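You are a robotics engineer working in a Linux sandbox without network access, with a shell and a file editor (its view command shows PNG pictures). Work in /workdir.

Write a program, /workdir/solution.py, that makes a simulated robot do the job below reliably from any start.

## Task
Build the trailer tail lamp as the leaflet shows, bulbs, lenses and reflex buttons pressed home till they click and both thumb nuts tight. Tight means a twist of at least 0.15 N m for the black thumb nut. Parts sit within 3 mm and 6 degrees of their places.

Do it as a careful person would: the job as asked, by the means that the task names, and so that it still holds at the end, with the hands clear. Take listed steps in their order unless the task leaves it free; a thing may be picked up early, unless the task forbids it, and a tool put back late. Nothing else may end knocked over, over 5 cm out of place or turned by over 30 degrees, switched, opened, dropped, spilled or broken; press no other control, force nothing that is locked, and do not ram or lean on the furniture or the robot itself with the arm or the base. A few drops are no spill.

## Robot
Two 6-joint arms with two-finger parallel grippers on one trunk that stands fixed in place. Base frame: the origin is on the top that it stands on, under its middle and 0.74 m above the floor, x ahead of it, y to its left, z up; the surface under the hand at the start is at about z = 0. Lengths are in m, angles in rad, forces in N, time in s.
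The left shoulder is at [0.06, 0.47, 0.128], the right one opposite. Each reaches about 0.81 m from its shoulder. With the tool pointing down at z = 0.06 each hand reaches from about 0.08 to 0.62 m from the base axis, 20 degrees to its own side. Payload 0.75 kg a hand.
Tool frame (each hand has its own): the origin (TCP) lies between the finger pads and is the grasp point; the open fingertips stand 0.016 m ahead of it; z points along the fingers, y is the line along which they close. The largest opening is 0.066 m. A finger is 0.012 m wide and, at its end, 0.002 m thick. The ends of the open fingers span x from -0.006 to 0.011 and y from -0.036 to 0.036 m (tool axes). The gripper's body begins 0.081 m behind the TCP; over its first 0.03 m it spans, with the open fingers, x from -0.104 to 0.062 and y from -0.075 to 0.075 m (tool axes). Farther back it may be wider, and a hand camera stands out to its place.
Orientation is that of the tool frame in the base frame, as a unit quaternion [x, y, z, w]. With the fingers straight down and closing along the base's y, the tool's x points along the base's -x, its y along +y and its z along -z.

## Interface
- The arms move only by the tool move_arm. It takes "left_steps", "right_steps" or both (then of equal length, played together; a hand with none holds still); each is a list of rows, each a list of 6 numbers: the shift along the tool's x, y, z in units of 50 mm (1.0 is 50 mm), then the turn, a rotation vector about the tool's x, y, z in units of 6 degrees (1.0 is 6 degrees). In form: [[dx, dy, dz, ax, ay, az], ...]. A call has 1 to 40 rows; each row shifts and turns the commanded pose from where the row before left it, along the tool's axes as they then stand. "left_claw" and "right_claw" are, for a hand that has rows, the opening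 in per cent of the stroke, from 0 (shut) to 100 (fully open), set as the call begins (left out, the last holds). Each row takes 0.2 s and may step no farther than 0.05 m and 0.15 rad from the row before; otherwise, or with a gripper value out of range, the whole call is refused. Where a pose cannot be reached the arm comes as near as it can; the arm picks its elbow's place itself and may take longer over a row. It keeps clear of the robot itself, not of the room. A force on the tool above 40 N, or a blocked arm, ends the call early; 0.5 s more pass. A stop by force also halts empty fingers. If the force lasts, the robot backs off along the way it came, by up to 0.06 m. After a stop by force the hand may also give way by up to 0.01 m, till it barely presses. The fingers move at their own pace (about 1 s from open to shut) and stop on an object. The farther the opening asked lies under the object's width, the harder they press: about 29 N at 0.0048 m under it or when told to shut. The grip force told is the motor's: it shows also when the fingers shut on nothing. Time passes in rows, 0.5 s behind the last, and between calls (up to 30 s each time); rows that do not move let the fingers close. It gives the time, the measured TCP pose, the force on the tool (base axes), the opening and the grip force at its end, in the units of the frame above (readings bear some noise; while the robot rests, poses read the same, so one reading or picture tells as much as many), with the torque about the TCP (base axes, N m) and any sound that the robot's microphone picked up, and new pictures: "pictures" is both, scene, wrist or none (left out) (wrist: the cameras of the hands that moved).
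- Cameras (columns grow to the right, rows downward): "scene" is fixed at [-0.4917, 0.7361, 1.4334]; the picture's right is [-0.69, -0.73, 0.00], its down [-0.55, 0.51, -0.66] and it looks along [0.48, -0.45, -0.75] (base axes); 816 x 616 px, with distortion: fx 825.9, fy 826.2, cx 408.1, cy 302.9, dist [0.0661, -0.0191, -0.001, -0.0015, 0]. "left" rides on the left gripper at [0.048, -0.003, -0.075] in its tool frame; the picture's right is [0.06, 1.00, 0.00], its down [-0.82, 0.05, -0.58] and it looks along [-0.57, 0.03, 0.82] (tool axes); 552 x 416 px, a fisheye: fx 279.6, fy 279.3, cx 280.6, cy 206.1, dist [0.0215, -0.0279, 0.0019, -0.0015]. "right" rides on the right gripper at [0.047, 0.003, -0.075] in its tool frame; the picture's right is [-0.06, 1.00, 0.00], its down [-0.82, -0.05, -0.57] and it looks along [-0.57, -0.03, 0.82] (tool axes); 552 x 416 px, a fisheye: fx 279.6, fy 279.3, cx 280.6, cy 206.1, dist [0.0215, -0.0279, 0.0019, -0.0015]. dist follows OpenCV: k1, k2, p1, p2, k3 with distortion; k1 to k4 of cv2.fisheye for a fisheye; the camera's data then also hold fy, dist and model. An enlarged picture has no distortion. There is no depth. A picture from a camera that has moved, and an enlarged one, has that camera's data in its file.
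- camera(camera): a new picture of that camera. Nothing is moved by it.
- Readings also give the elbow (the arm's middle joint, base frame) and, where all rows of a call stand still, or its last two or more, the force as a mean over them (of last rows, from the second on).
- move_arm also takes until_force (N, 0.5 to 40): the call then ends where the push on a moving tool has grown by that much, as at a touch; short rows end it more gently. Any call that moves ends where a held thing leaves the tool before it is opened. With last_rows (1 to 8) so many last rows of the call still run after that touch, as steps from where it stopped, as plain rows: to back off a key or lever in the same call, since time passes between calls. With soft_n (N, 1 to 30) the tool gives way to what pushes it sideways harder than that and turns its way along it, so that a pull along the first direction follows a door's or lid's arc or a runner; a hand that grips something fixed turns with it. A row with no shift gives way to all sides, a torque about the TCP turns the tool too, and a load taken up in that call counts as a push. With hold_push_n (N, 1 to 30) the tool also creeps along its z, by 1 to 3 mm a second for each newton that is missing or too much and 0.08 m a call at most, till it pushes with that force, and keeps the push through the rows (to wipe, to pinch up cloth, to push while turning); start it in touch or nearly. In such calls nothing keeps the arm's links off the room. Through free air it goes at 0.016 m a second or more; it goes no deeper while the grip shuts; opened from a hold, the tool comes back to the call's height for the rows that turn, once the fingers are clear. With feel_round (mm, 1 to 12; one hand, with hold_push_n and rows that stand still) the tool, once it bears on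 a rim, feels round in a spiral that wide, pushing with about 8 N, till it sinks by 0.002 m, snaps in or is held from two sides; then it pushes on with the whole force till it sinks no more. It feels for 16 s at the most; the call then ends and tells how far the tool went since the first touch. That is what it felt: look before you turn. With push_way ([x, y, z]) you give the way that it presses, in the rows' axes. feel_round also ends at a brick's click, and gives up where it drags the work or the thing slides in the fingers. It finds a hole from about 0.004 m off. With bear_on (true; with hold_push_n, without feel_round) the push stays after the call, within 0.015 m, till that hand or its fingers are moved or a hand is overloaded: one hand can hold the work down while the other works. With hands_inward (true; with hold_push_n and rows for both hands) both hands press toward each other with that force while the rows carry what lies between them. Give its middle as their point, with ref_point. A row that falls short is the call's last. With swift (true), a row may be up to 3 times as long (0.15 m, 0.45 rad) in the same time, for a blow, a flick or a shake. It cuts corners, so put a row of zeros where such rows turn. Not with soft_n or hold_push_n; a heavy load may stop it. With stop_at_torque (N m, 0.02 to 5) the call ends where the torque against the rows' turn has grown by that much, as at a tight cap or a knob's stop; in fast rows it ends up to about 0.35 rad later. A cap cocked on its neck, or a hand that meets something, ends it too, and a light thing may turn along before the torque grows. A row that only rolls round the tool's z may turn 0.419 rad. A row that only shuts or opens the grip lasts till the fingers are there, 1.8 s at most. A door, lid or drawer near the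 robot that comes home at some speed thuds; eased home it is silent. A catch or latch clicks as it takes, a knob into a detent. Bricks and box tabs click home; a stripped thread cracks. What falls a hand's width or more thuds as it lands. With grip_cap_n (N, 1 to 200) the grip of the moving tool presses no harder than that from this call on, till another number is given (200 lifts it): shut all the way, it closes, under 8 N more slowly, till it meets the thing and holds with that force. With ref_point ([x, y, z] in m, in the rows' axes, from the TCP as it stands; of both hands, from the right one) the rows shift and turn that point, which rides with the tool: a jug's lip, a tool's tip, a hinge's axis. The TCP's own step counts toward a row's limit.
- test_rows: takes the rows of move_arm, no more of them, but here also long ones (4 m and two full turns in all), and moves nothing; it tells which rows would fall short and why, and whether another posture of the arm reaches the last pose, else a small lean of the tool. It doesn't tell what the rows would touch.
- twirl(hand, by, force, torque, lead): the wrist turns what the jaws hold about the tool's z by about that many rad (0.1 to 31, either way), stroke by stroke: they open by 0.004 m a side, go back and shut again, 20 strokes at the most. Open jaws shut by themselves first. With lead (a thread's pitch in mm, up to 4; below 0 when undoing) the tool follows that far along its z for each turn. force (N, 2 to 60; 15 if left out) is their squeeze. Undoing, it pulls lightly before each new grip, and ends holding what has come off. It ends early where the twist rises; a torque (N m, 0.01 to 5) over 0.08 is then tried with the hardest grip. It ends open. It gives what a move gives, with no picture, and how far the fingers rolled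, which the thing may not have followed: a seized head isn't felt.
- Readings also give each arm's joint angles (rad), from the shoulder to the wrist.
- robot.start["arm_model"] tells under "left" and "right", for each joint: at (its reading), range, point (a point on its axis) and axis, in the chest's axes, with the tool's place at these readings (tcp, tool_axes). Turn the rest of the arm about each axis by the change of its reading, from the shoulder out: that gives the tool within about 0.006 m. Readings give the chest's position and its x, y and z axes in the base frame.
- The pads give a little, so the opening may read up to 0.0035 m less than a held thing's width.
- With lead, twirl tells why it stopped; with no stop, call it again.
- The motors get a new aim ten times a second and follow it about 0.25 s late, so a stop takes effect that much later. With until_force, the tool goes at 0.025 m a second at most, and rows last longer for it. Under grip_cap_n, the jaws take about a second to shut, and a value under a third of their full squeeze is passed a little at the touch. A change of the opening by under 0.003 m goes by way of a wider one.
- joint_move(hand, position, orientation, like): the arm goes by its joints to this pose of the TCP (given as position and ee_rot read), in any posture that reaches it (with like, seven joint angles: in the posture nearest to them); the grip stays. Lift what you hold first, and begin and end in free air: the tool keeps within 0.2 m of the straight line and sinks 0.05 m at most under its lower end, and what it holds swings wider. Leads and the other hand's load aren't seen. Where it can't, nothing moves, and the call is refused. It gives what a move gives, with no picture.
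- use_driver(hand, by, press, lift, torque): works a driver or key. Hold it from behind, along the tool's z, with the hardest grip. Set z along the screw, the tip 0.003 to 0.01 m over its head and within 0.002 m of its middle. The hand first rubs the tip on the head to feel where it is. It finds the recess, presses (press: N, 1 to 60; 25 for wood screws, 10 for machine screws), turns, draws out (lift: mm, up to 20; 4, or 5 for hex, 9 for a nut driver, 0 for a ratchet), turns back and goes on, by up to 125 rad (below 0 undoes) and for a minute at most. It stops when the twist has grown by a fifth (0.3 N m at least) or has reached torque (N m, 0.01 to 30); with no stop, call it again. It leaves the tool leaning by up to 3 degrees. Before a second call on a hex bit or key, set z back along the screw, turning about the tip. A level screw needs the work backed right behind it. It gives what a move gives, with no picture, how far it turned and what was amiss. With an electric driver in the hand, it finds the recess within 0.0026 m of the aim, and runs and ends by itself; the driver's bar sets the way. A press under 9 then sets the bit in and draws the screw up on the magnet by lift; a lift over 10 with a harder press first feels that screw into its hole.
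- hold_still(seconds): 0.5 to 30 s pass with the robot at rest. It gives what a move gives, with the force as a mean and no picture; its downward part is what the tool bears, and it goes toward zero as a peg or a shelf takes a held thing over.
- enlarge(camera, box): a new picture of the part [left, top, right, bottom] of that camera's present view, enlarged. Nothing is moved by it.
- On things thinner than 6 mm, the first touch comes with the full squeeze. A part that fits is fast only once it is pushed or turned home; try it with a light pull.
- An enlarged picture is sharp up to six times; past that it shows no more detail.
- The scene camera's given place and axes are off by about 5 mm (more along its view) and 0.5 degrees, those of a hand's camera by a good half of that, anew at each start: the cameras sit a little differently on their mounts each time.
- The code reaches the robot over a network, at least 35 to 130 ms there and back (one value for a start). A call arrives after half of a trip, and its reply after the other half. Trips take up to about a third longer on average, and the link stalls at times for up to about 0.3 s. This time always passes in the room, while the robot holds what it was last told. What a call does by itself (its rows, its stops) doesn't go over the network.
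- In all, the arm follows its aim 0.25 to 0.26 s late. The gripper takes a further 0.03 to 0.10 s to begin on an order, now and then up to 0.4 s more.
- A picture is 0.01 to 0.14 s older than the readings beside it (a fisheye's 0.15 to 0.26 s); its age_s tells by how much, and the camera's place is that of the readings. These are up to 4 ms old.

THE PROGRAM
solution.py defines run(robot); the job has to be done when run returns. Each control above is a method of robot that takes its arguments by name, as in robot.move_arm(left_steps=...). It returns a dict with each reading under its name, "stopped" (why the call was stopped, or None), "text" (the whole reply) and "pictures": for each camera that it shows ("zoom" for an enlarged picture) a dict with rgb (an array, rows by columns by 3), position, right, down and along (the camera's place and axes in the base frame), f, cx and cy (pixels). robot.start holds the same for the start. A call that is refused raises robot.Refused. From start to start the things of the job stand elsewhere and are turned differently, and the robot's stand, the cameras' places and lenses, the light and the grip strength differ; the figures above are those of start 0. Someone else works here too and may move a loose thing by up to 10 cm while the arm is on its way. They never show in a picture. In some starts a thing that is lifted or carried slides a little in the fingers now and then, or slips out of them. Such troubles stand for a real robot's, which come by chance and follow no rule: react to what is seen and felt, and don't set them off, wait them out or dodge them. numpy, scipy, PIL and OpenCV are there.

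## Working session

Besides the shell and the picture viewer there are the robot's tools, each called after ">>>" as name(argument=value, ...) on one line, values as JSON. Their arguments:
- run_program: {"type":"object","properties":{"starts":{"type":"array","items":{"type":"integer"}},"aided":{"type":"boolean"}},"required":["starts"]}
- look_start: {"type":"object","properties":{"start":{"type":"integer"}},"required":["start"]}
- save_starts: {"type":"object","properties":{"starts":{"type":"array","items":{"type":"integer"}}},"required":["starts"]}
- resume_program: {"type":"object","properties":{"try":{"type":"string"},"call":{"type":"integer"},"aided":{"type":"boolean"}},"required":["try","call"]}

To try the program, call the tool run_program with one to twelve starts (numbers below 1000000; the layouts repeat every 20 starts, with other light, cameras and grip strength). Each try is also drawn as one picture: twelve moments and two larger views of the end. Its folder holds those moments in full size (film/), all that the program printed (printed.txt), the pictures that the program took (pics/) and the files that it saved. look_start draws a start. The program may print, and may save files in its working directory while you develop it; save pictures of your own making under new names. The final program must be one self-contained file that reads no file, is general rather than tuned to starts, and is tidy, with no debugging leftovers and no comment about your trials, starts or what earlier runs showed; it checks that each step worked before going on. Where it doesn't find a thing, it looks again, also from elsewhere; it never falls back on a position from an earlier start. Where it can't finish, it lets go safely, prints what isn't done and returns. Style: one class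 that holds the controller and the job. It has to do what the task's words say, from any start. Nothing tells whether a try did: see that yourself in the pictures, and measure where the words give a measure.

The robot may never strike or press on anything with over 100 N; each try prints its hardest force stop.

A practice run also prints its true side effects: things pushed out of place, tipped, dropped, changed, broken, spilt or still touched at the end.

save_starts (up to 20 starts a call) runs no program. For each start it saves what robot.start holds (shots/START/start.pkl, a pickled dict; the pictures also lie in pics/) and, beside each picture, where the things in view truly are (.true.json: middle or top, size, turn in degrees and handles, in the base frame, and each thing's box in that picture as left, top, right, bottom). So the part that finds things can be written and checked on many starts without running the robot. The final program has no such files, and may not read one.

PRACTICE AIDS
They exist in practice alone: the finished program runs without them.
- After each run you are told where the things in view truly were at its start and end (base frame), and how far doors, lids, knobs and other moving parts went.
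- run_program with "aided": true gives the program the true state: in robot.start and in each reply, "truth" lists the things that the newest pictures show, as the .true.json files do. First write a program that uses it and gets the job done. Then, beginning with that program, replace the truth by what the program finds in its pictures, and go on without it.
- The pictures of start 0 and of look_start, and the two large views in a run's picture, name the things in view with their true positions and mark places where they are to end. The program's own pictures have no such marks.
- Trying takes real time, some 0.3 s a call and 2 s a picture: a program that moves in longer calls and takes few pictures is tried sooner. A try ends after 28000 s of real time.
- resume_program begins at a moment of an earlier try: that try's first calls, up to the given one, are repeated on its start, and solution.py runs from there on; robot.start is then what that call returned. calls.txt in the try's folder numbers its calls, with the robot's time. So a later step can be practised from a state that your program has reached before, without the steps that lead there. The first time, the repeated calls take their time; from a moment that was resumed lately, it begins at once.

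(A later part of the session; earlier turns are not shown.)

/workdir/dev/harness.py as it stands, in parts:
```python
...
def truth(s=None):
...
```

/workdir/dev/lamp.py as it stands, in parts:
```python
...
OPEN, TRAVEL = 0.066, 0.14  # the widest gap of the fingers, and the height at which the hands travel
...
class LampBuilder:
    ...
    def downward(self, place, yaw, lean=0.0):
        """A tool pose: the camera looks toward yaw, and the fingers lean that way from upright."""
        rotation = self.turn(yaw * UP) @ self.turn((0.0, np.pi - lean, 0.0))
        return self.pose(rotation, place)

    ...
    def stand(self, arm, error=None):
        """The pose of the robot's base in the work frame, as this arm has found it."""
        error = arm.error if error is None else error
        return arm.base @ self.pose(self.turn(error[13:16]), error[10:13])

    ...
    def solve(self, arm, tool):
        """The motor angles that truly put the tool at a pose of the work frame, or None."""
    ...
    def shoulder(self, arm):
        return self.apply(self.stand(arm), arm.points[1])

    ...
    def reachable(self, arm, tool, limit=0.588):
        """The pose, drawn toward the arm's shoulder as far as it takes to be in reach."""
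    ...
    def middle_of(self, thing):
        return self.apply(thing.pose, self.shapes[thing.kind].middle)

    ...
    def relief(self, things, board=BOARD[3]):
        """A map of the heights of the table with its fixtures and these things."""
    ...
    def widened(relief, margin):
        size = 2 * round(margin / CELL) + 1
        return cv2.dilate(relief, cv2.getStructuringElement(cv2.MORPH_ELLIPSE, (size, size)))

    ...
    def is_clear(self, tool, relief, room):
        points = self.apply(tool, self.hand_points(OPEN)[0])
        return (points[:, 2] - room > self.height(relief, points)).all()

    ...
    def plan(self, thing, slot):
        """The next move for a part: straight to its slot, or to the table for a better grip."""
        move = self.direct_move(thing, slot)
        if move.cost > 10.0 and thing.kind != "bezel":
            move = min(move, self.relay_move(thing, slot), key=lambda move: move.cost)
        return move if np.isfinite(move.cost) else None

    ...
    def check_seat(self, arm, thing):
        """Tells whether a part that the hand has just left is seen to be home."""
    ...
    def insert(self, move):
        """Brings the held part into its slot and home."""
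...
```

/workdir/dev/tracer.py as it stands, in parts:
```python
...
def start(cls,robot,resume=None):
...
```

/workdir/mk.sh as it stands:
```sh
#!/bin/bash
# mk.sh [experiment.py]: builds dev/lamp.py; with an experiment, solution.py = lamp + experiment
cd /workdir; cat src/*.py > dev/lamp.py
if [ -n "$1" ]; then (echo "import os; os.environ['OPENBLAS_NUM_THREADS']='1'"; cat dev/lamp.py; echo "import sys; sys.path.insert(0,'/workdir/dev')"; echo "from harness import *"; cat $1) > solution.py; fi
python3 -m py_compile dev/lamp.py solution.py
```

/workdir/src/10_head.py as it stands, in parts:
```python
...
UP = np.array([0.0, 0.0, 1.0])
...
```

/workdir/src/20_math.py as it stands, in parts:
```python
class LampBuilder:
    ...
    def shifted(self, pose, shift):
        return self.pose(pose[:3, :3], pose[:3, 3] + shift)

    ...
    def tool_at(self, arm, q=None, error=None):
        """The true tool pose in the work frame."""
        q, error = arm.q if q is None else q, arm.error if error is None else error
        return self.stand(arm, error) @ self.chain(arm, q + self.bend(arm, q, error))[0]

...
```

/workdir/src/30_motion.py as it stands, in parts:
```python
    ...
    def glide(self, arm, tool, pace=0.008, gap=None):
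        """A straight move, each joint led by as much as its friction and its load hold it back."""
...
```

```bash
cd /workdir; cut -c1-220 runs/030_start5/trace.txt | head -260
```

```text
56 stock 24 views; bezel/None [-125.2 0.0 21.8] t0 0.65, lens/red [-35.5 -244.3 28.5] t1 0.76, lens/white [-65.4 -335.0 28.7] t1 0.78, lens/orange [-109.5 -230.1 28.7] t1 0.77, button/red [-44.9 357.1 19.3] t3 0.78, butt
56 == advance ('bowl', 'orange') t=71 real 145
62   inspect left [45.9 281.9 20.2] -> bowl/None [46.6 280.9 20.5] t0 0.84 
62   plan bowl/None red left 0.0 lean 0 roll 3 str 0.350 -> SEAT lean 0 roll 1 str 0.543
65   lower 47:(0.2 -0.0 46.9 F4) 37:(0.2 -0.3 37.9 F3)
66   last look [0.0 -0.5 -1.9] 0.83
69   lower 22:(0.5 -0.0 23.2 F4) 9:(0.9 -1.0 10.6 F4) 0:(0.7 -0.8 1.3 F4)
71   picked, opening 0.0352
73   lamp [-0.5 0.3 0.5] yaw 0.02 0.84 from [7.2 -8.6] calls 2
74   grip [2.5 0.0 11.8] moved [-0.7 -0.6 -0.7] [-0.1 -0.4 0.0] 0.74 0.74 0.71 0.37
81   lower 41:(-0.0 -1.7 42.5 F1) 28:(0.9 -0.6 27.5 F3) 19:(0.5 -0.6 17.9 F4) 10:(0.1 -0.2 9.7 F4) 4:(0.0 0.1 3.7 F3) -2:(0.5 -0.9 1.4 F12)
85   seat bowl/None True 0.69 [-0.8 1.0 5.5] t4 | 0.77 [0.9 -0.3 3.9] t1 | 0.72 [1.3 -0.6 3.7] t2
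85 == advance ('bowl', 'orange') t=123 real 221
89   inspect left [130.3 180.8 19.9] -> bowl/None [130.3 181.8 21.0] t0 0.87 
89   plan bowl/None orange left 0.0 lean 0 roll 3 str 0.471 -> SEAT lean 0 roll -4 str 0.483
92   lower 47:(-0.2 -0.1 46.7 F4) 37:(-0.2 -0.2 38.1 F4)
93   last look [0.2 -1.2 -1.5] 0.84
96   lower 22:(-0.0 0.7 22.5 F4) 9:(0.1 0.4 9.5 F4) 0:(0.6 -0.2 0.2 F2)
98   picked, opening 0.0352
100   lamp [-0.5 0.0 0.1] yaw 0.02 0.83 from [4.8 -6.5] calls 2
101   grip [2.7 0.0 10.7] moved [-0.6 -0.7 -0.2] [-0.0 -0.2 -0.1] 0.74 0.73 0.74 0.51
108   lower 41:(0.9 -0.8 40.9 F3) 28:(0.3 -0.1 27.8 F3) 19:(0.4 -0.4 17.8 F3) 10:(0.2 -0.4 9.6 F2) 4:(1.1 -0.6 3.7 F3) -2:(1.3 -1.1 1.2 F14)
112   seat bowl/None True 0.70 [0.2 1.4 6.0] t3 | 0.75 [1.4 -0.6 4.3] t3 | 0.73 [1.5 -0.7 4.2] t3
112 == advance ('bowl', 'white') t=154 real 279
116   inspect left [-148.6 258.4 20.3] -> bowl/None [-149.5 257.6 21.0] t0 0.87 
116   plan bowl/None white left 6.3 lean 15 roll -2 str 0.291 -> SEAT lean 15 roll -132 str 0.563
119   lower 47:(0.0 -0.6 48.5 F5) 37:(-0.2 -0.5 38.0 F4)
120   last look [0.9 -1.9 -3.0] 0.84
123   lower 22:(-0.4 -1.0 23.0 F3) 9:(0.4 -0.7 10.6 F5) 0:(0.5 -1.1 2.2 F4)
124   lower -0:(0.2 -0.6 0.4 F4)
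126   picked, opening 0.0352
128   lamp [-0.1 0.5 0.6] yaw 0.21 0.64 from [-45.2 18.8] calls 2
129   grip [2.5 0.0 10.8] moved [-2.9 -0.3 -1.1] [-0.1 -2.6 -0.0] 0.86 0.33 0.84 0.28
136   lower 41:(0.8 0.1 41.2 F2) 28:(0.0 1.3 26.8 F3) 19:(-0.4 0.3 17.9 F3) 10:(-0.8 0.6 7.9 F2) 4:(-0.8 0.3 2.7 F4) -2:(-0.2 0.1 0.4 F8)
140   seat bowl/None True 0.94 [-0.7 1.1 4.8] t2 | 0.95 [-0.7 1.1 4.8] t2 | 0.94 [-0.7 1.1 4.9] t2
140 == advance ('bulb', 'orange') t=190 real 341
144   inspect left [-22.3 237.4 25.9] -> bulb/orange [-22.5 237.8 27.7] t0 0.92 
144   plan bulb/orange orange left 0.0 lean 0 roll 4 str 0.329 -> SEAT lean 0 roll -4 str 0.487
147   lower 47:(0.5 -0.1 48.2 F4) 37:(0.4 -0.3 38.2 F3)
148   last look [0.4 -0.8 -1.2] 0.93
151   lower 22:(0.3 -0.2 23.0 F4) 9:(0.1 0.2 10.3 F3) 0:(-0.2 0.4 0.9 F3)
153   picked, opening 0.0176
155   lamp [-0.1 -1.1 -0.0] yaw -0.05 0.84 from [5.8 -5.1] calls 2
156   grip [1.5 0.0 11.0] moved [-0.6 -0.2 -0.8] [0.0 0.2 -0.0] 0.96 0.96 0.96 0.54
163   HEARD snap
163   lower 40:(0.7 -0.1 40.0 F4) 27:(0.2 -0.4 27.8 F4) 18:(-0.1 0.1 18.6 F3) 9:(0.4 0.3 9.5 F4) 3:(0.5 0.0 3.2 F3) -2:(0.7 0.3 0.6 F15)
167   seat bulb/orange True 0.90 [0.4 1.2 4.3] t0 | 0.79 [2.0 -1.3 5.3] t6 | 0.77 [2.0 -1.4 5.3] t6
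167 == advance ('bulb', 'red') t=223 real 395
171   inspect left [-154.5 197.6 25.9] -> bulb/red [-155.5 196.4 27.2] t0 0.89 
171   plan bulb/red red left 0.3 lean 0 roll 4 str 0.299 -> SEAT lean 0 roll 1 str 0.547
174   lower 47:(-0.5 0.0 47.7 F4) 37:(0.1 0.2 38.2 F4)
175   last look [0.9 -1.3 -1.7] 0.89
178   lower 22:(0.2 0.3 23.5 F3) 9:(0.6 -0.9 11.2 F4) 0:(0.2 -0.7 1.8 F4)
180   picked, opening 0.0176
182   lamp [-0.0 0.0 0.3] yaw -0.01 0.86 from [4.9 -7.3] calls 2
183   grip [2.3 0.0 12.2] moved [-0.3 -0.1 -2.0] [-0.2 0.3 0.0] 0.89 0.81 0.76 0.55
190   HEARD snap
190   lower 40:(1.0 0.2 41.8 F3) 27:(1.5 -1.1 27.3 F4) 18:(1.2 -0.9 19.3 F0) 9:(0.7 -0.6 10.4 F1) 3:(0.3 0.0 4.7 F2) -2:(0.6 -0.2 0.7 F14)
194   seat bulb/red True 0.92 [0.2 0.7 4.4] t0 | 0.78 [1.8 -1.6 5.3] t6 | 0.76 [1.9 -1.7 5.3] t6
194 == advance ('bulb', 'white') t=254 real 436
198   inspect left [64.6 395.5 29.5] -> bulb/white [65.4 395.8 28.1] t0 0.95 
198   plan bulb/white white left 3.0 lean 10 roll 0 str 0.295 -> SEAT lean 10 roll 4 str 0.572
201   lower 47:(-0.2 0.6 48.7 F5) 37:(0.9 0.6 39.0 F4)
202   last look [1.0 -0.6 -1.6] 0.95
205   lower 22:(0.5 0.8 24.0 F3) 9:(0.1 0.3 11.4 F4) 0:(-0.1 0.7 1.9 F4)
207   picked, opening 0.0176
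209   lamp [-0.0 -0.3 0.5] yaw -0.00 0.83 from [-14.2 27.3] calls 2
210   grip [1.3 0.0 11.8] moved [-0.5 -0.5 -0.4] [-0.1 0.1 0.0] 0.70 0.67 0.67 0.52
216   HEARD snap
217   lower 40:(1.6 0.2 40.6 F3) 27:(1.5 0.5 28.4 F2) 18:(0.8 0.2 20.8 F4) 9:(0.5 0.4 5.3 F1) 3:(0.3 0.3 1.3 F-0) -2:(0.3 0.3 1.3 F2)
221   seat bulb/white True 0.71 [-1.0 3.1 3.8] t4 | 0.82 [0.4 0.4 4.1] t2 | 0.58 [1.2 -0.7 11.1] t5
221 == advance ('lens', 'orange') t=289 real 483
227   inspect right [-35.5 -244.3 28.5] -> lens/red [-36.8 -244.7 31.9] t0 0.82 
227   plan lens/red red right 0.3 lean 5 roll -12 str 0.317 -> SEAT lean 5 roll -2 str 0.551
230   lower 47:(-0.3 0.1 48.6 F4) 37:(0.7 -0.9 38.3 F4)
231   last look [0.2 -0.1 -1.7] 0.79
234   lower 22:(0.0 -1.0 23.2 F3) 9:(0.2 0.5 10.8 F3) 0:(0.3 0.3 2.2 F4)
235   lower -0:(0.7 -0.0 0.3 F3)
237   picked, opening 0.0468
239   lamp [0.8 0.5 -0.0] yaw 0.03 0.88 from [6.3 8.1] calls 2
240   grip [2.5 0.0 10.4] moved [-0.1 -0.1 -0.1] [-0.2 -0.5 -0.0] 0.77 0.77 0.77 0.60
248   HEARD snap
248   lower 46:(1.6 -0.0 49.5 F3) 32:(0.4 -0.3 31.0 F2) 23:(0.3 -0.6 22.8 F3) 14:(0.3 -0.4 13.6 F2) 8:(-0.3 -1.1 6.5 F3) 3:(-0.1 -0.3 2.5 F2) -2:(-0.6 -0.7 0.2 F10)
252   seat lens/red True 0.84 [-0.9 -1.1 3.1] t0 | 0.84 [-0.9 -1.1 3.1] t0 | 0.46 [0.6 -0.3 14.7] t4
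252 == advance ('lens', 'orange') t=327 real 530
256   inspect right [-65.4 -335.0 28.7] -> lens/white [-67.0 -334.8 32.0] t0 0.78 
256   plan lens/white white right 1.5 lean 5 roll 2 str 0.272 -> SEAT lean 5 roll 2 str 0.527
259   lower 47:(-0.1 -0.4 49.0 F3) 37:(0.3 0.1 39.2 F4)
260   last look [0.6 1.1 -1.8] 0.69
263   lower 22:(0.4 0.5 23.7 F4) 9:(-0.4 0.4 10.6 F4) 0:(0.4 -1.1 1.7 F4)
265   picked, opening 0.0468
267   lamp [0.6 0.3 0.3] yaw 0.00 0.82 from [4.4 8.3] calls 2
268   grip [1.3 0.0 12.5] moved [0.4 -0.1 -0.8] [-0.1 -0.0 0.0] 0.81 0.81 0.82 0.54
276   HEARD snap
276   lower 46:(-0.8 0.5 44.7 F4) 32:(-0.2 -0.4 32.3 F3) 23:(0.1 -0.1 23.6 F3) 14:(0.2 0.2 13.8 F3) 8:(-0.2 -0.5 7.6 F3) 2:(0.1 -0.4 1.9 F5) -2:(-0.2 -0.7 0.8 F7)
280   seat lens/white True 0.79 [-0.7 -0.5 2.1] t0 | 0.80 [-0.7 -0.5 2.2] t0 | 0.50 [-1.0 -0.7 10.4] t2
280 == advance ('lens', 'orange') t=360 real 574
284   inspect right [-109.5 -230.1 28.7] -> lens/orange [-110.3 -230.2 31.8] t0 0.80 
284   plan lens/orange orange right 6.2 lean 20 roll -85 str 0.287 -> SEAT lean 20 roll -5 str 0.559
287   lower 47:(-0.2 -0.0 47.0 F3) 37:(-0.3 0.8 37.4 F3)
288   last look [-0.3 1.4 -2.0] 0.78
291   lower 22:(-1.0 0.4 22.8 F3) 9:(-1.4 0.3 10.5 F4) 0:(-0.3 -0.6 1.3 F4)
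293   picked, opening 0.0468
295   lamp [0.4 0.5 0.3] yaw -0.04 0.89 from [36.5 -56.1] calls 2
296   grip [2.5 0.0 12.0] moved [-0.8 0.1 0.5] [0.0 6.1 0.0] 0.73 0.73 0.73 0.47
304   lower 46:(-0.9 0.4 44.2 F4) 32:(-0.8 -0.2 30.9 F2) 23:(-1.1 -1.0 23.1 F2) 14:(-1.0 -0.4 13.3 F3) 8:(-0.7 0.1 8.0 F6) 3:(-0.3 -0.4 2.0 F4) -2:(-0.2 0.3 0.1 F4)
306   HEARD snap
306   press -4:(-0.1 0.3 0.2 F3) -6:(0.5 0.5 -0.8 F8) 1
307   HEARD pop
310   seat lens/orange True 0.73 [-0.8 -0.9 3.2] t1 | 0.74 [-0.8 -0.9 3.3] t1 | 0.38 [-0.1 0.3 13.5] t4
312   lamp [-0.7 -0.5 0.2] yaw 0.06 0.85 from [37.9 -52.3] calls 2
317   HEARD snap
317   lower 35:(-0.8 1.1 34.9 F-3) 18:(0.1 0.6 21.7 F1) 8:(0.6 0.6 7.7 F3) 0:(0.3 0.6 0.8 F2)
318 == advance ('bezel', 'middle') t=410 real 656
324   plan bezel/None middle left 0.2 lean 0 roll -13 str 0.483 -> SEAT lean 0 roll -29 str 0.541
327   lower 47:(-0.0 0.1 47.0 F3) 37:(0.2 -0.4 37.3 F3)
328   last look [0.4 -0.9 -1.6] 0.74
331   lower 22:(-0.3 0.6 22.0 F3) 9:(-0.2 1.0 10.0 F3) 0:(-0.0 0.3 0.4 F3)
333   picked, opening 0.0588
335   lamp [-0.7 0.1 0.5] yaw 0.04 0.83 from [-1.9 28.8] calls 2
336   grip [1.4 0.0 11.2] moved [0.0 -0.9 -1.4] [0.2 -0.4 -0.0] 0.74 0.75 0.74 0.38
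346   lower 52:(0.2 -1.7 53.9 F0) 43:(0.2 -1.4 42.9 F2) 34:(0.2 -0.5 32.8 F3) 28:(0.5 -1.2 29.6 F1) 22:(-0.1 -0.7 22.0 F3) 16:(-0.5 -0.7 16.3 F3) 10:(-0.2 -0.2 10.4 F3) 4:(-0.4 -0.4 3.7 F3) -2:(-0.2 -0.6 -0.0 F11)
350   seat bezel/None True 0.60 [-0.3 -0.1 3.8] t0 | 0.63 [-0.3 -0.1 4.0] t0 | 0.58 [-0.3 -0.3 5.0] t2
350 == advance ('nut', 'left') t=450 real 722
356   inspect right [128.5 -117.3 15.4] -> nut/black [127.1 -116.9 18.6] t2 0.83 
356   plan nut/black right right 0.1 lean 2 roll 3 str 0.523 -> SEAT lean 0 roll 16 str 0.470
359   lower 47:(-1.2 0.8 47.9 F3) 37:(-1.5 0.5 37.5 F3)
360   last look [-0.1 -0.2 -0.8] 0.76
363   lower 22:(-0.5 -0.1 22.4 F4) 9:(-0.5 -0.0 9.2 F3) 0:(-0.6 -0.8 0.1 F3)
365   picked, opening 0.024
367   lamp [-0.3 -0.7 0.3] yaw 0.06 0.85 from [18.9 46.6] calls 2
368   grip [0.8 0.0 10.0] moved [-0.5 0.0 0.1] [-0.1 0.1 0.0] 0.85 0.86 0.86 0.23
374   lower 34:(-0.5 -0.5 33.2 F4) 21:(-0.2 0.1 20.9 F4) 12:(0.5 0.4 11.5 F4) 3:(0.2 -0.6 3.2 F3) -2:(0.4 -0.1 0.4 F12)
378   seat nut/black True 0.72 [0.1 -0.1 2.8] t1 | 0.69 [0.4 0.2 3.9] t4 | 0.44 [-1.2 0.5 14.8] t0
378 == advance ('nut', 'left') t=486 real 772
380   lamp [0.2 -0.0 -0.2] yaw -0.02 0.87 from [-5.0 7.0] calls 2
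385   lower 35:(0.7 0.0 34.6 F4) 20:(0.1 -0.9 20.5 F3) 8:(0.2 0.4 8.7 F3) 0:(0.1 -0.3 0.4 F3)
389   stroke () 200 T 0.02 [-0.4 -0.6 -0.2] 4 135/47
393   stroke () 200 T 0.05 [-0.5 -0.9 0.5] 4 66/47
395   stroke () 200 T 0.04 [-0.1 -0.7 0.8] 2 -2/46
397   stroke () 200 T 0.07 [-0.4 0.2 1.0] 2 -70/46
399   stroke () 200 T 0.10 [-0.0 -0.3 0.9] 2 -138/46
401   stroke () 200 T 0.09 [-0.3 0.1 0.9] 2 153/46
403   stroke () 200 T 0.07 [0.3 0.0 0.8] 2 85/46
405   stroke () 200 T 0.08 [0.3 -0.2 0.9] 2 17/46
407   stroke () 200 T 0.04 [0.1 -0.2 0.9] 2 -51/45
409   stroke () 200 T 0.04 [-0.0 0.2 0.8] 2 -118/45
411   stroke () 200 T 0.05 [0.4 -0.1 0.6] 2 173/45
413   stroke () 200 T 0.06 [-0.3 0.0 0.7] 2 105/45
415   stroke () 200 T 0.08 [0.3 0.1 0.7] 2 38/45
417   stroke () 200 T 0.05 [0.4 0.0 0.7] 2 -30/44
419   stroke () 200 T 0.07 [0.3 -0.4 0.8] 2 -98/44
421   stroke () 200 T 0.01 [0.2 -0.4 0.8] 2 -167/44
423   stroke () 200 T 0.08 [-0.2 0.0 0.9] 2 125/44
425   stroke () 200 T 0.06 [0.6 0.2 0.8] 2 58/44
427   stroke () 200 T 0.10 [-0.0 0.4 0.7] 2 -11/43
429   stroke () 200 T 0.03 [0.4 -0.1 0.6] 2 -79/43
431   stroke () 200 T 0.05 [0.0 -0.1 0.7] 2 -147/43
433   stroke () 200 T 0.11 [0.4 0.1 0.6] 2 144/43
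435   stroke () 200 T 0.12 [-0.1 -0.5 0.5] 2 76/43
437   stroke () 200 T 0.06 [0.6 -0.2 0.7] 2 8/43
439   stroke () 200 T 0.04 [0.4 0.1 0.5] 2 -60/42
441   stroke () 200 T 0.04 [0.1 0.0 0.5] 2 -129/42
443   stroke () 200 T 0.09 [0.1 0.1 0.5] 2 163/42
445   stroke () 200 T 0.06 [0.1 0.3 0.6] 2 95/42
447   stroke () 200 T 0.07 [0.5 0.2 0.5] 2 26/42
449   stroke () 7 T 0.05 [0.3 -0.2 0.4] 2 -42/41
451   stroke () 7 T 0.03 [0.1 -0.3 0.4] 2 -110/41
453   stroke () 7 T 0.05 [0.2 -0.3 0.6] 2 -176/41
454   HEARD pop
455   stroke () 7 T 0.08 [0.2 0.2 1.1] 2 173/41
458 == advance ('nut', 'left') t=678 real 1160
458   inspect right [-202.1 -92.8 9.4] -> nut/black [127.1 -116.9 18.6] t2 0.83 REJECTED
458   TROUBLE RuntimeError('the nut is no longer where it was')
458 == advance ('nut', 'left') t=678 real 1160
462 stock 2 views; nut/black [-201.6 -93.0 9.6] t12 0.68 ; missing []
462   inspect right [-201.6 -93.0 9.6] -> bowl/None [-124.6 -43.1 21.4] t3 0.24 REJECTED
462   TROUBLE RuntimeError('the nut is no longer where it was')
462 == advance ('nut', 'left') t=684 real 1170
466 stock 2 views; nut/black [-200.9 -93.2 10.2] t11 0.73 ; missing []
466   inspect right [-200.9 -93.2 10.2] -> bowl/None [25.3 -144.3 23.8] t10 0.31 REJECTED
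466   TROUBLE RuntimeError('the nut is no longer where it was')
466 == advance ('nut', 'left') t=691 real 1180
470 stock 2 views; nut/black [-201.1 -93.1 10.1] t12 0.70 ; missing []
470   inspect right [-201.1 -93.1 10.1] -> bowl/None [-118.4 -45.2 28.4] t107 0.26 REJECTED
470   TROUBLE RuntimeError('the nut is no longer where it was')
470 == advance ('nut', 'left') t=698 real 1191
474 stock 2 views; nut/black [-200.8 -92.8 10.4] t11 0.70 ; missing []
474   inspect right [-200.8 -92.8 10.4] -> bowl/None [-118.2 -44.2 29.5] t77 0.22 REJECTED
474   TROUBLE RuntimeError('the nut is no longer where it was')
474 == advance ('nut', 'left') t=704 real 1201
478 stock 2 views; nut/black [-201.2 -93.1 10.3] t11 0.74 ; missing []
478   inspect right [-201.2 -93.1 10.3] -> bowl/None [-123.8 -45.4 29.4] t107 0.23 REJECTED
478   TROUBLE RuntimeError('the nut is no longer where it was')
478 == advance ('nut', 'left') t=711 real 1212
482 stock 2 views; nut/black [-201.2 -92.8 9.5] t11 0.70 ; missing []
482   inspect right [-201.2 -92.8 9.5] -> bowl/None [-123.0 -46.6 31.0] t107 0.24 REJECTED
482   TROUBLE RuntimeError('the nut is no longer where it was')
482 == advance ('nut', 'left') t=717 real 1228
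486 stock 2 views; nut/black [-201.3 -92.5 9.3] t11 0.71 ; missing []
486   inspect right [-201.3 -92.5 9.3] -> bowl/None [-120.1 -41.5 26.7] t80 0.24 REJECTED
486   TROUBLE RuntimeError('the nut is no longer where it was')
486 == advance ('nut', 'left') t=724 real 1240
490 stock 2 views; nut/black [-201.2 -93.2 10.2] t11 0.68 ; missing []
490   inspect right [-201.2 -93.2 10.2] -> bowl/None [-122.3 -41.4 24.6] t108 0.26 REJECTED
490   TROUBLE RuntimeError('the nut is no longer where it was')
490 == advance ('nut', 'left') t=731 real 1252
494 stock 2 views; nut/black [-201.1 -93.1 9.9] t11 0.74 ; missing []
494   inspect right [-201.1 -93.1 9.9] -> bowl/None [-9.9 -147.8 46.2] t70 0.30 REJECTED
494   TROUBLE RuntimeError('the nut is no longer where it was')
494 == advance ('nut', 'left') t=737 real 1263
498 stock 2 views; nut/black [-201.3 -92.9 9.5] t13 0.71 ; missing []
498   inspect right [-201.3 -92.9 9.5] -> bowl/None [-125.3 -42.7 20.7] t5 0.26 REJECTED
498   TROUBLE RuntimeError('the nut is no longer where it was')
498 == advance ('nut', 'left') t=744 real 1274
502 stock 2 views; nut/black [-201.1 -92.7 9.6] t9 0.69 ; missing []
502   inspect right [-201.1 -92.7 9.6] -> bowl/None [-118.0 -40.2 24.2] t82 0.31 REJECTED
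502   TROUBLE RuntimeError('the nut is no longer where it was')
502 == advance ('nut', 'left') t=751 real 1285
506 stock 2 views; nut/black [-200.9 -92.3 9.2] t12 0.71 ; missing []
506   inspect right [-200.9 -92.3 9.2] -> bowl/None [-116.7 -45.3 27.0] t70 0.26 REJECTED
506   TROUBLE RuntimeError('the nut is no longer where it was')
```

```bash
cd /workdir; cat dev/p1.py dev/n1.py dev/z.py; ls runs/030_start5 | head -50
```

```text
from f1 import *
# planner on the close-up fits of the cached runs
out=pickle.load(open('dev/fits.pkl','rb'))
for r in RUNS:
    if len(sys.argv)>1 and not any(r.endswith(a) for a in sys.argv[1:]): continue
    b=cached(r); b.zooms=b.all=b.views=None; b.things=[th for rr,t,th in out if rr==r]+[Record(kind='bezel',colour=None,slot=None,pose=b.pose(place=(-0.125,0,0.021)))]
    print(r,b.stand(b.arms[0])[:2,3])
    for kind,step in STEPS.items():
        slots=[(kind,k) for k in step.places]; n=0
        while slots:
            t0=time.time(); pairs=[(t,s) for t in b.things for s in slots if t.kind==kind and not t.slot and (kind not in('bulb','lens') or t.colour==s[1])]
            if n==0: t,s=min(pairs,key=lambda p:(min(b.direct_move(*p).cost,99),np.linalg.norm(p[0].pose[:2,3]-b.seat(p[1])[:2,3])))
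            m=b.plan(t,s); n+=1
            if m is None or n>5: print('  NO PLAN',kind,s,t.pose[:3,3]*1000); slots.remove(s); t.slot=s; t.pose=b.seat(s); n=0; continue
            f=lambda T:'lean %2.0f roll %4.0f str %.3f'%(np.degrees(np.arccos(-T[2,2])),np.degrees(b.bearing(T,b.shoulder(m.arm))[1]),b.stretch(m.arm,T))
            if m.cost>6 or not m.slot or n>1: print('  %-6s %-6s %-5s %4.1f (%4.0f %4.0f t%2.0f) %s -> %s (%4.0f %4.0f t%2.0f) %s %.1fs'%(kind,s[1],m.arm.name,m.cost,*t.pose[:2,3]*1000,np.degrees(np.arccos(t.pose[2,2])),f(m.pick),'SEAT' if m.slot else 'spot',*m.end[:2,3]*1000,np.degrees(np.arccos(m.end[2,2])),f(m.put),time.time()-t0))
            t.pose=m.end
            if m.slot: t.slot=s; slots.remove(s); n=0
from harness import *
R=Replay(sys.argv[1]); a,z=int(sys.argv[2]),int(sys.argv[3]); names=sys.argv[4].split(','); hand=sys.argv[5]; last=None
try:
  while 1:
    n,k,r=R.next(); i=len(R.calls)
    if isinstance(r,str) or i<a: continue
    if i>z: break
    L=r.get('truth') or []; L=L['things'] if isinstance(L,dict) else L
    s=' '.join('%s%s y%.0f t%d'%(t['name'][:3]+t['name'].split()[-1][:3],[round(1000*c) for c in t['centre']],t['yaw'],t['tilt']) for t in L if any(x in t['name'] for x in names))
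    q=r.get(hand+'_joint angles',[0]*7)
    if s!=last or 'stop_at' in str(k): print(i,n[:4],len(k.get(hand+'_steps',[])),k.get(hand+'_claw'),'q6 %.3f'%q[6],r.get(hand+'_torque',[0,0,0])[2],s,r.get('heard') or '')
    last=s
except Done: pass
import sys; sys.path.insert(0,'/workdir/dev')
from harness import *; from mont import mont
R=Replay(sys.argv[1]); ims=[]; lab=[]; a=int(sys.argv[2]) if len(sys.argv)>2 else 0; z=int(sys.argv[3]) if len(sys.argv)>3 else 9999
try:
  while 1:
    n,k,r=R.next()
    if isinstance(r,str) or not a<=len(R.calls)<=z: continue
    for p in r['pictures'].values(): ims.append(p['rgb']); lab.append(len(R.calls))
    if 'click' in r['text'] or 'sound' in r['text']: print(len(R.calls),[l for l in r['text'].split('\n') if 'click' in l or 'sound' in l], [k for k in r if 'left' not in k and 'right' not in k])
except Done: pass
mont(ims[:30],'/workdir/pics/m.png',5 if len(ims)<=15 else 6,330 if len(ims)<=15 else 280,lab)
calls.pkl
calls.txt
ck112.pkl
ck140.pkl
ck167.pkl
ck194.pkl
ck221.pkl
ck252.pkl
ck280.pkl
ck318.pkl
ck350.pkl
ck378.pkl
ck458.pkl
ck462.pkl
ck466.pkl
ck470.pkl
ck474.pkl
ck478.pkl
ck482.pkl
ck486.pkl
ck490.pkl
ck494.pkl
ck498.pkl
ck502.pkl
ck56.pkl
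ck85.pkl
film
film.png
pics
printed.txt
solution.py
start.pkl
trace.txt
```

```bash
cd /workdir; cat > dev/ld.py <<'EOF'
"loads a checkpoint offline"
import sys; sys.path.insert(0,'/workdir/dev')
from harness import *
from lamp import *
def load(run,n,cls=LampBuilder):
    model,d=pickle.load(open(f'/workdir/runs/{run}/ck{n}.pkl','rb'))
    b=cls(Record(start=pickle.load(open(f'/workdir/runs/{run}/start.pkl','rb'))))
    b.__dict__.update(d); [setattr(a.lens,'arm',a) for a in b.arms]
    return b
EOF
./mk.sh; cat > dev/q1.py <<'EOF'
from ld import *
b=load('030_start5',458)
nut=[t for t in b.things if t.kind=='nut' and not t.slot][0]
p=b.middle_of(nut); print(p, b.stand(b.arms[0])[:3,3])
for arm in b.arms:
    way=p-b.shoulder(arm); relief=b.widened(b.relief(b.things),0.02)
    for back in (0.09,0.06,0.03,0,-0.03):
        s=''
        for turn in np.arange(-2.1,2.2,0.7):
            yaw=np.arctan2(way[1],way[0])+turn
            place=(p[0]-back*np.cos(yaw),p[1]-back*np.sin(yaw),TRAVEL)
            tool=b.reachable(arm,b.downward(place,yaw),0.575)
            s+=' %d%d'%(b.is_clear(tool,relief,0.02),b.solve(arm,tool) is not None)
        print(arm.name,back,s)
for s in [('nut','left')]:
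    t0=time.time(); m=b.plan(nut,s); print(m and (m.cost,m.arm.name,m.slot,m.pick),time.time()-t0)
print([ (t['name'],t['c'],t.get('tilt')) for t in truth(5) if 'nut' in t['name']])
EOF
cd dev; python3 q1.py
```

```text
Traceback (most recent call last):
  File "/workdir/dev/q1.py", line 3, in <module>
    nut=[t for t in b.things if t.kind=='nut' and not t.slot][0]
        ~~~~~~~~~~~~~~~~~~~~~~~~~~~~~~~~~~~~~~~~~~~~~~~~~~~~~^^^
IndexError: list index out of range
```

View /workdir/runs/030_start5/film.png

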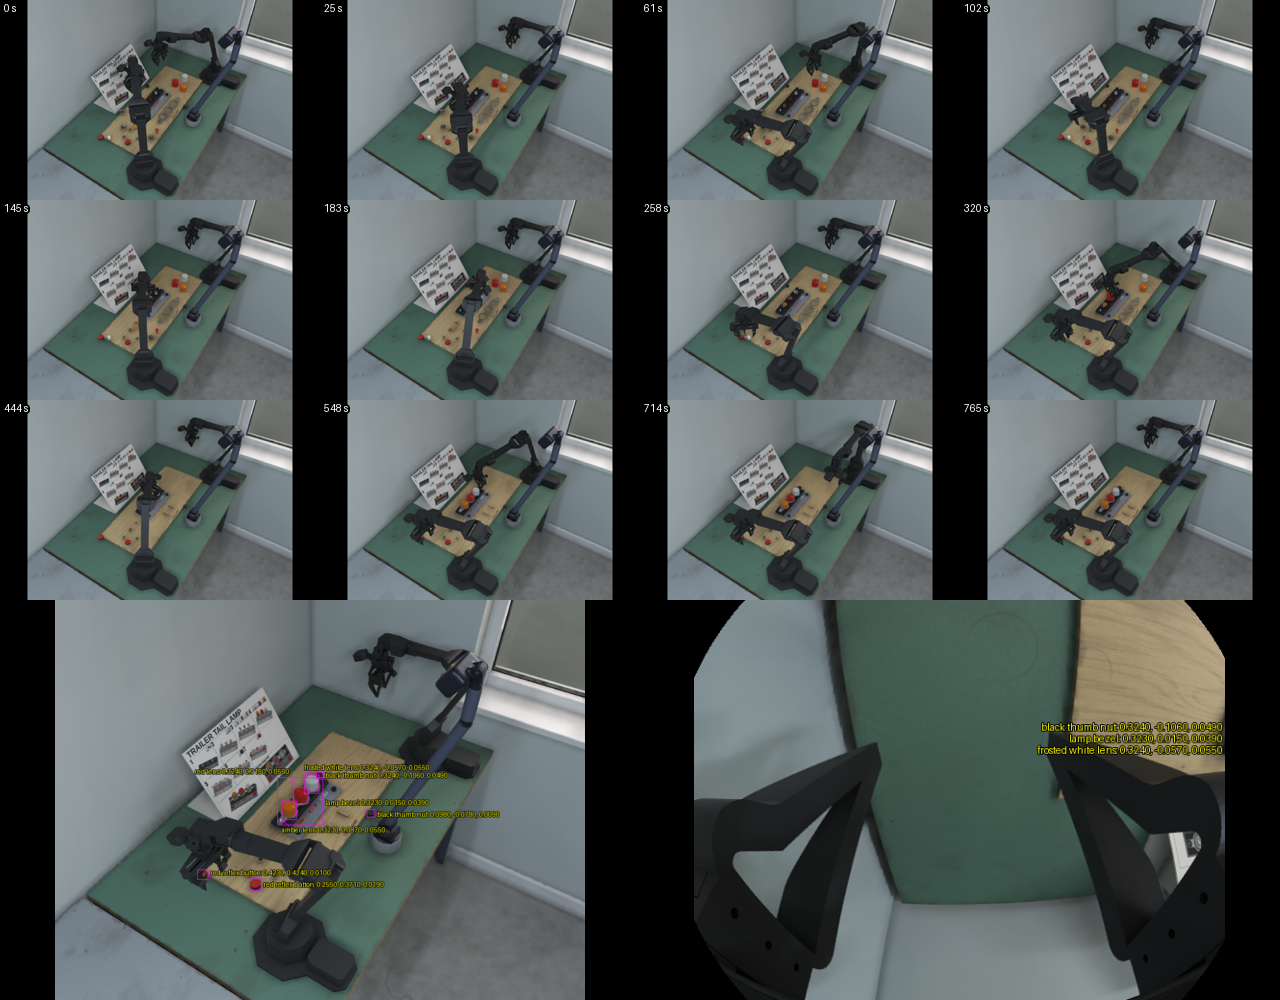

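```bash
cd /workdir/dev; sed -i "s/'030_start5',458/'030_start5',378/" q1.py; python3 q1.py
```

```text
[-0.2  -0.09  0.01] [-0.29 -0.01 -0.  ]
left 0.09  01 11 01 01 01 01 01
left 0.06  01 01 01 01 01 01 01
left 0.03  01 01 01 01 01 01 01
left 0  01 01 01 01 01 01 01
left -0.03  01 01 01 01 01 01 01
right 0.09  01 01 01 11 11 11 11
right 0.06  01 01 01 01 01 01 11
right 0.03  01 01 01 01 01 01 01
right 0  01 01 01 01 01 01 01
right -0.03  11 11 01 01 01 01 01
(np.float64(5.2537998673276185), 'left', ('nut', 'left'), array([[-0.15,  0.97,  0.19, -0.2 ],
       [ 0.99,  0.14,  0.05, -0.1 ],
       [ 0.02,  0.19, -0.98,  0.02],
       [ 0.  ,  0.  ,  0.  ,  1.  ]])) 0.05233001708984375
[('black thumb nut', array([-0.2 , -0.09,  0.01]), 12), ('black thumb nut', array([ 0.13, -0.12,  0.02]), 0)]
```

```bash
cd /workdir; python3 - <<'EOF'
import cv2,json,numpy as np
im=cv2.imread('shots/5/pics/000_scene.png'); c=json.load(open('shots/5/pics/000_scene.json')); print(c)
R=np.array([c['right'],c['down'],c['along']]); P=np.array(c['position'])
def pr(p):
    v=R@(np.array(p)-P); x,y=v[:2]/v[2]; r=x*x+y*y; k=c['dist']; s=1+k[0]*r+k[1]*r*r
    return np.array([c['cx']+c['f']*x*s,c['cy']+c['f']*y*s])
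big=cv2.resize(im,None,fx=3,fy=3,interpolation=cv2.INTER_CUBIC)
for r,z in ((0.05,0),(0.05,0.04),(0.02,0.1),(0.02,0.3),(0.02,0.5),(0.02,0.7)):
    pts=np.array([pr((r*np.cos(a),r*np.sin(a),z))*3+1 for a in np.linspace(0,6.28,40)]).astype(np.int32)
    cv2.polylines(big,[pts],True,(0,255,255),1)
cv2.imwrite('pics/m.png',big[100:1300,1200:2400])
EOF
```

```text
{'position': [-0.3986, 1.0634, 1.4004], 'right': [-0.8535, -0.521, 0.0], 'down': [-0.3765, 0.6167, -0.6913], 'along': [0.3602, -0.5901, -0.7225], 'f': 825.9, 'cx': 408.1, 'cy': 302.9, 'fy': 826.2, 'dist': [0.0661, -0.0191, -0.001, -0.0015, 0], 'model': 'radial', 'age_s': 0.076}
```

View /workdir/pics/m.png

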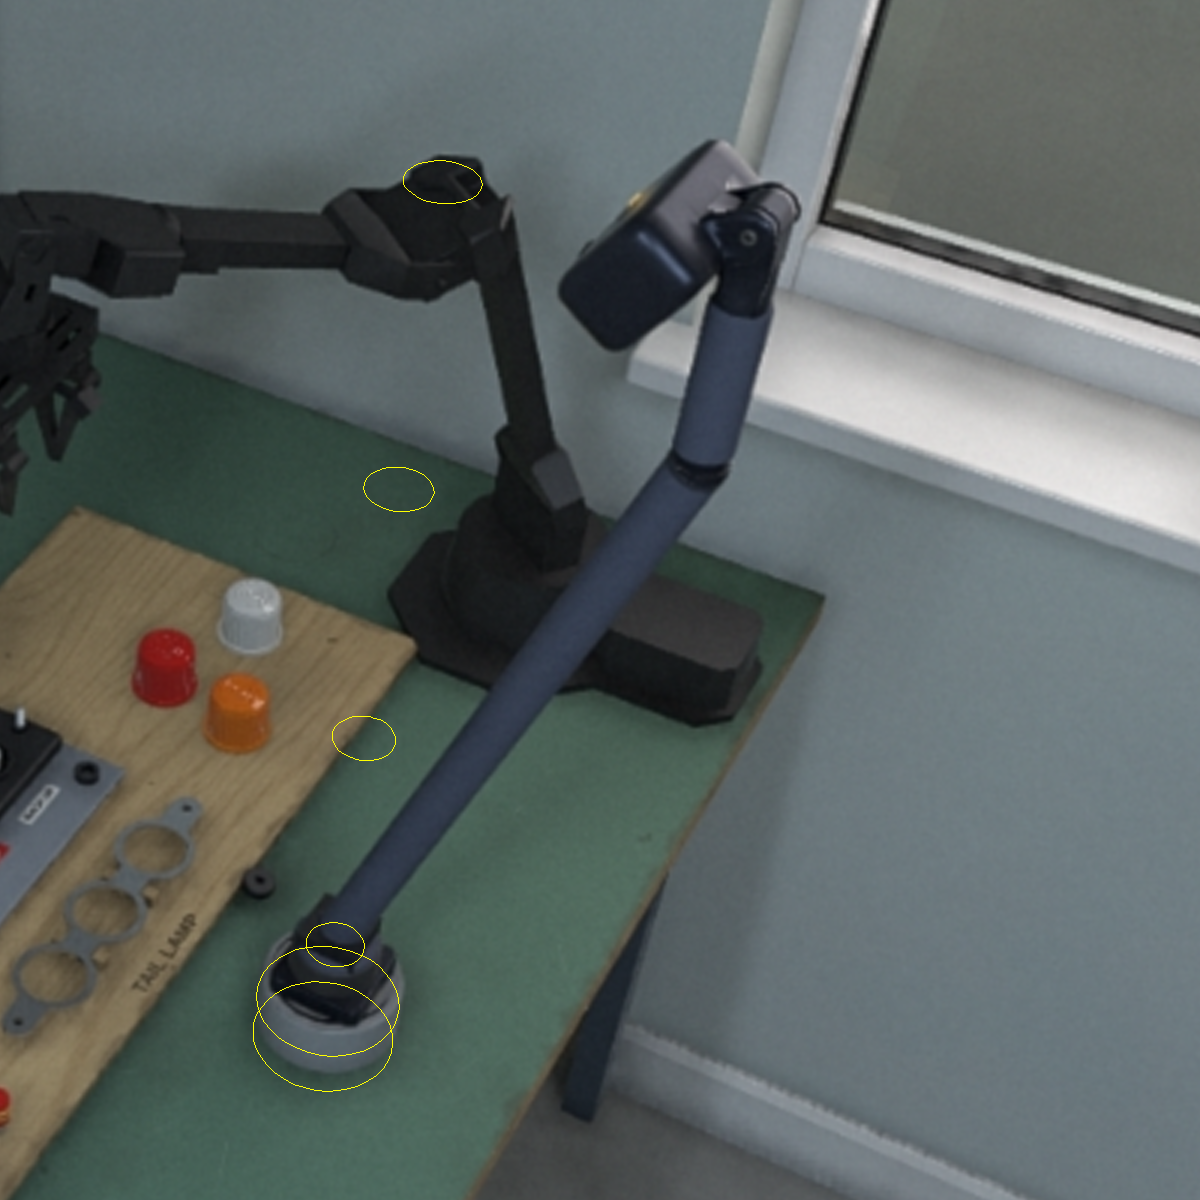

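```bash
cd /workdir; cat > exp/t2.py <<'EOF'
def run(robot):
    import tracer,time
    b=tracer.start(LampBuilder,robot,('030_start5',167))
    arm=b.arms[0]; t=[t for t in b.things if t.slot and t.kind=='bulb'][0]
    b.check_seat(arm,t)
    top=b.tool_at(arm)
    for k in range(2):
        b.glide(arm,b.shifted(top,-0.015*UP),0.01); b.glide(arm,b.shifted(top,0.0*UP),0.01)
        b.say('up',b.tool_at(arm)[:3,3]*1000)
        b.check_seat(arm,t); b.say(b.tool_at(arm)[:3,3]*1000); time.sleep(1); b.check_seat(arm,t)
        b.glide(arm,b.shifted(top,0.03*UP),0.01); b.check_seat(arm,t); b.glide(arm,b.shifted(top,0.0*UP),0.01)
        b.say('down',b.tool_at(arm)[:3,3]*1000)
        b.check_seat(arm,t); time.sleep(1); b.check_seat(arm,t)
EOF
./mk.sh exp/t2.py; (for i in $(seq 1 12); do sleep 10; top -b -n1 | head -12 | tail -6; done > /tmp/top.txt &) 
```

```text
(no output)
```

>>> resume_program(try="030_start5", call=167, aided=true)

```text
start 5: the program ran to its end; ended at 237 s after 19 calls; force stops 0; side effects: none; picture: runs/031_start5/film.png
truly, at the start (base frame, m): silver reflector bowl middle [0.346, 0.296, 0.019], turned -8.0 degrees; silver reflector bowl middle [0.151, 0.272, 0.019], turned -150.0 degrees; silver reflector bowl middle [0.43, 0.196, 0.019], turned -5.0 degrees; lamp bezel middle [0.175, 0.015, 0.023], turned -90.0 degrees; orange bulb middle [0.277, 0.253, 0.028], turned -72.0 degrees; amber lens middle [0.19, -0.215, 0.031], turned -177.0 degrees; red bulb middle [0.145, 0.212, 0.028], turned -95.0 degrees; red lens middle [0.264, -0.23, 0.031], turned 76.0 degrees; white bulb middle [0.365, 0.41, 0.028], turned -23.0 degrees; frosted white lens middle [0.234, -0.319, 0.031], turned -175.0 degrees; black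 thumb nut middle [0.098, -0.078, 0.009], turned 38.0 degrees; red reflex button middle [0.255, 0.371, 0.019], turned -26.0 degrees; black thumb nut middle [0.427, -0.102, 0.017], turned -179.0 degrees; red reflex button middle [0.423, 0.424, 0.01], turned -79.0 degrees; tail lamp housing middle [0.3, 0.015, 0.032], turned -90.0 degrees; tail lamp job board middle [0.275, 0.015, 0.011], turned -90.0 degrees
truly, at the end (base frame, m): silver reflector bowl middle [0.324, 0.015, 0.043], turned -39.0 degrees; silver reflector bowl middle [0.324, -0.057, 0.043], turned 79.0 degrees; silver reflector bowl middle [0.324, 0.087, 0.043], turned -31.0 degrees; lamp bezel middle [0.175, 0.015, 0.023], turned -90.0 degrees; orange bulb middle [0.324, 0.087, 0.052], turned -90.0 degrees; amber lens middle [0.19, -0.215, 0.031], turned -177.0 degrees; red bulb middle [0.145, 0.212, 0.028], turned -95.0 degrees; red lens middle [0.264, -0.23, 0.031], turned 76.0 degrees; white bulb middle [0.365, 0.41, 0.028], turned -23.0 degrees; frosted white lens middle [0.234, -0.319, 0.031], turned -175.0 degrees; black thumb nut middle [0.098, -0.078, 0.009], turned 38.0 degrees; red reflex button middle [0.255, 0.371, 0.019], turned -26.0 degrees; black thumb nut middle [0.427, -0.102, 0.017], turned -179.0 degrees; red reflex button middle [0.423, 0.424, 0.01], turned -79.0 degrees; tail lamp housing middle [0.3, 0.015, 0.032], turned -90.0 degrees; tail lamp job board middle [0.275, 0.015, 0.011], turned -90.0 degrees
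```

```bash
cd /workdir; cat runs/031_start5/trace.txt; head -30 /tmp/top.txt
```

```text
168   seat bulb/orange True 0.90 [0.3 1.0 2.4] t0 | 0.79 [1.7 -1.6 3.6] t6 | 0.70 [1.7 -1.4 4.1] t5
170 up [ 25.48  72.87 112.91]
171   seat bulb/orange False 0.76 [-0.3 2.7 4.3] t4 | 0.88 [0.6 0.7 5.0] t0 | 0.75 [2.1 -2.1 6.0] t7
171 [ 25.48  72.87 112.91]
172   seat bulb/orange True 0.90 [0.5 0.7 1.7] t0 | 0.78 [2.0 -1.7 3.2] t7 | 0.67 [1.5 -1.0 6.0] t5
174   seat bulb/orange True 0.86 [0.1 1.6 4.5] t1 | 0.82 [1.4 -0.8 6.0] t5 | 0.81 [1.4 -1.2 6.0] t5
175 down [ 25.47  70.79 111.31]
176   seat bulb/orange True 0.88 [-0.2 0.6 -1.4] t0 | 0.80 [1.4 -1.8 -0.2] t6 | 0.73 [1.5 -1.7 4.5] t7
177   seat bulb/orange True 0.89 [0.2 0.9 1.2] t0 | 0.78 [1.6 -1.7 2.3] t6 | 0.68 [1.2 -1.2 5.5] t5
179 up [ 25.88  72.46 112.61]
180   seat bulb/orange False 0.74 [-0.6 3.0 4.6] t4 | 0.80 [2.3 -1.3 6.4] t7 | 0.77 [2.3 -1.2 6.1] t6
180 [ 25.88  72.46 112.61]
181   seat bulb/orange True 0.91 [0.3 0.9 2.0] t0 | 0.79 [1.9 -1.6 3.3] t6 | 0.68 [1.4 -0.7 6.6] t5
183   seat bulb/orange True 0.87 [-0.1 1.7 5.0] t1 | 0.82 [1.5 -0.5 6.5] t5 | 0.82 [1.3 -0.8 6.7] t5
184 down [ 26.47  71.26 112.92]
185   seat bulb/orange True 0.78 [1.6 -1.2 0.1] t6 | 0.79 [1.5 -1.3 -0.1] t6 | 0.73 [1.5 -0.9 5.1] t6
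186   seat bulb/orange True 0.89 [0.2 1.0 1.3] t0 | 0.78 [1.6 -1.5 2.8] t6 | 0.70 [1.3 -0.8 5.7] t5
  PID USER      PR  NI    VIRT    RES    SHR S  %CPU  %MEM     TIME+ COMMAND
  440 root      20   0   43068  26820   5548 S   5.0   0.7   1:57.91 python3.13
 5786 root      20   0       0      0      0 I   5.0   0.0   0:00.06 kdamond.0
    1 root      10 -10   66000  13664  10036 S   0.0   0.3   1:24.41 process_a+
    2 root      20   0       0      0      0 S   0.0   0.0   0:00.00 kthreadd
    3 root      20   0       0      0      0 S   0.0   0.0   0:00.00 pool_work+
  PID USER      PR  NI    VIRT    RES    SHR S  %CPU  %MEM     TIME+ COMMAND
    1 root      10 -10   66000  13664  10036 S   0.0   0.3   1:24.43 process_a+
    2 root      20   0       0      0      0 S   0.0   0.0   0:00.00 kthreadd
    3 root      20   0       0      0      0 S   0.0   0.0   0:00.00 pool_work+
    4 root       0 -20       0      0      0 I   0.0   0.0   0:00.00 kworker/R+
    5 root       0 -20       0      0      0 I   0.0   0.0   0:00.00 kworker/R+
  PID USER      PR  NI    VIRT    RES    SHR S  %CPU  %MEM     TIME+ COMMAND
    1 root      10 -10   66000  13664  10036 S   0.0   0.3   1:24.44 process_a+
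    2 root      20   0       0      0      0 S   0.0   0.0   0:00.00 kthreadd
    3 root      20   0       0      0      0 S   0.0   0.0   0:00.00 pool_work+
    4 root       0 -20       0      0      0 I   0.0   0.0   0:00.00 kworker/R+
    5 root       0 -20       0      0      0 I   0.0   0.0   0:00.00 kworker/R+
  PID USER      PR  NI    VIRT    RES    SHR S  %CPU  %MEM     TIME+ COMMAND
 5786 root      20   0       0      0      0 I   5.0   0.0   0:00.10 kdamond.0
    1 root      10 -10   66528  14116  10036 S   0.0   0.3   1:24.48 process_a+
    2 root      20   0       0      0      0 S   0.0   0.0   0:00.00 kthreadd
    3 root      20   0       0      0      0 S   0.0   0.0   0:00.00 pool_work+
    4 root       0 -20       0      0      0 I   0.0   0.0   0:00.00 kworker/R+
  PID USER      PR  NI    VIRT    RES    SHR S  %CPU  %MEM     TIME+ COMMAND
    1 root      10 -10   66012  13672  10036 S   0.0   0.3   1:24.49 process_a+
    2 root      20   0       0      0      0 S   0.0   0.0   0:00.00 kthreadd
    3 root      20   0       0      0      0 S   0.0   0.0   0:00.00 pool_work+
    4 root       0 -20       0      0      0 I   0.0   0.0   0:00.00 kworker/R+
    5 root       0 -20       0      0      0 I   0.0   0.0   0:00.00 kworker/R+
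```

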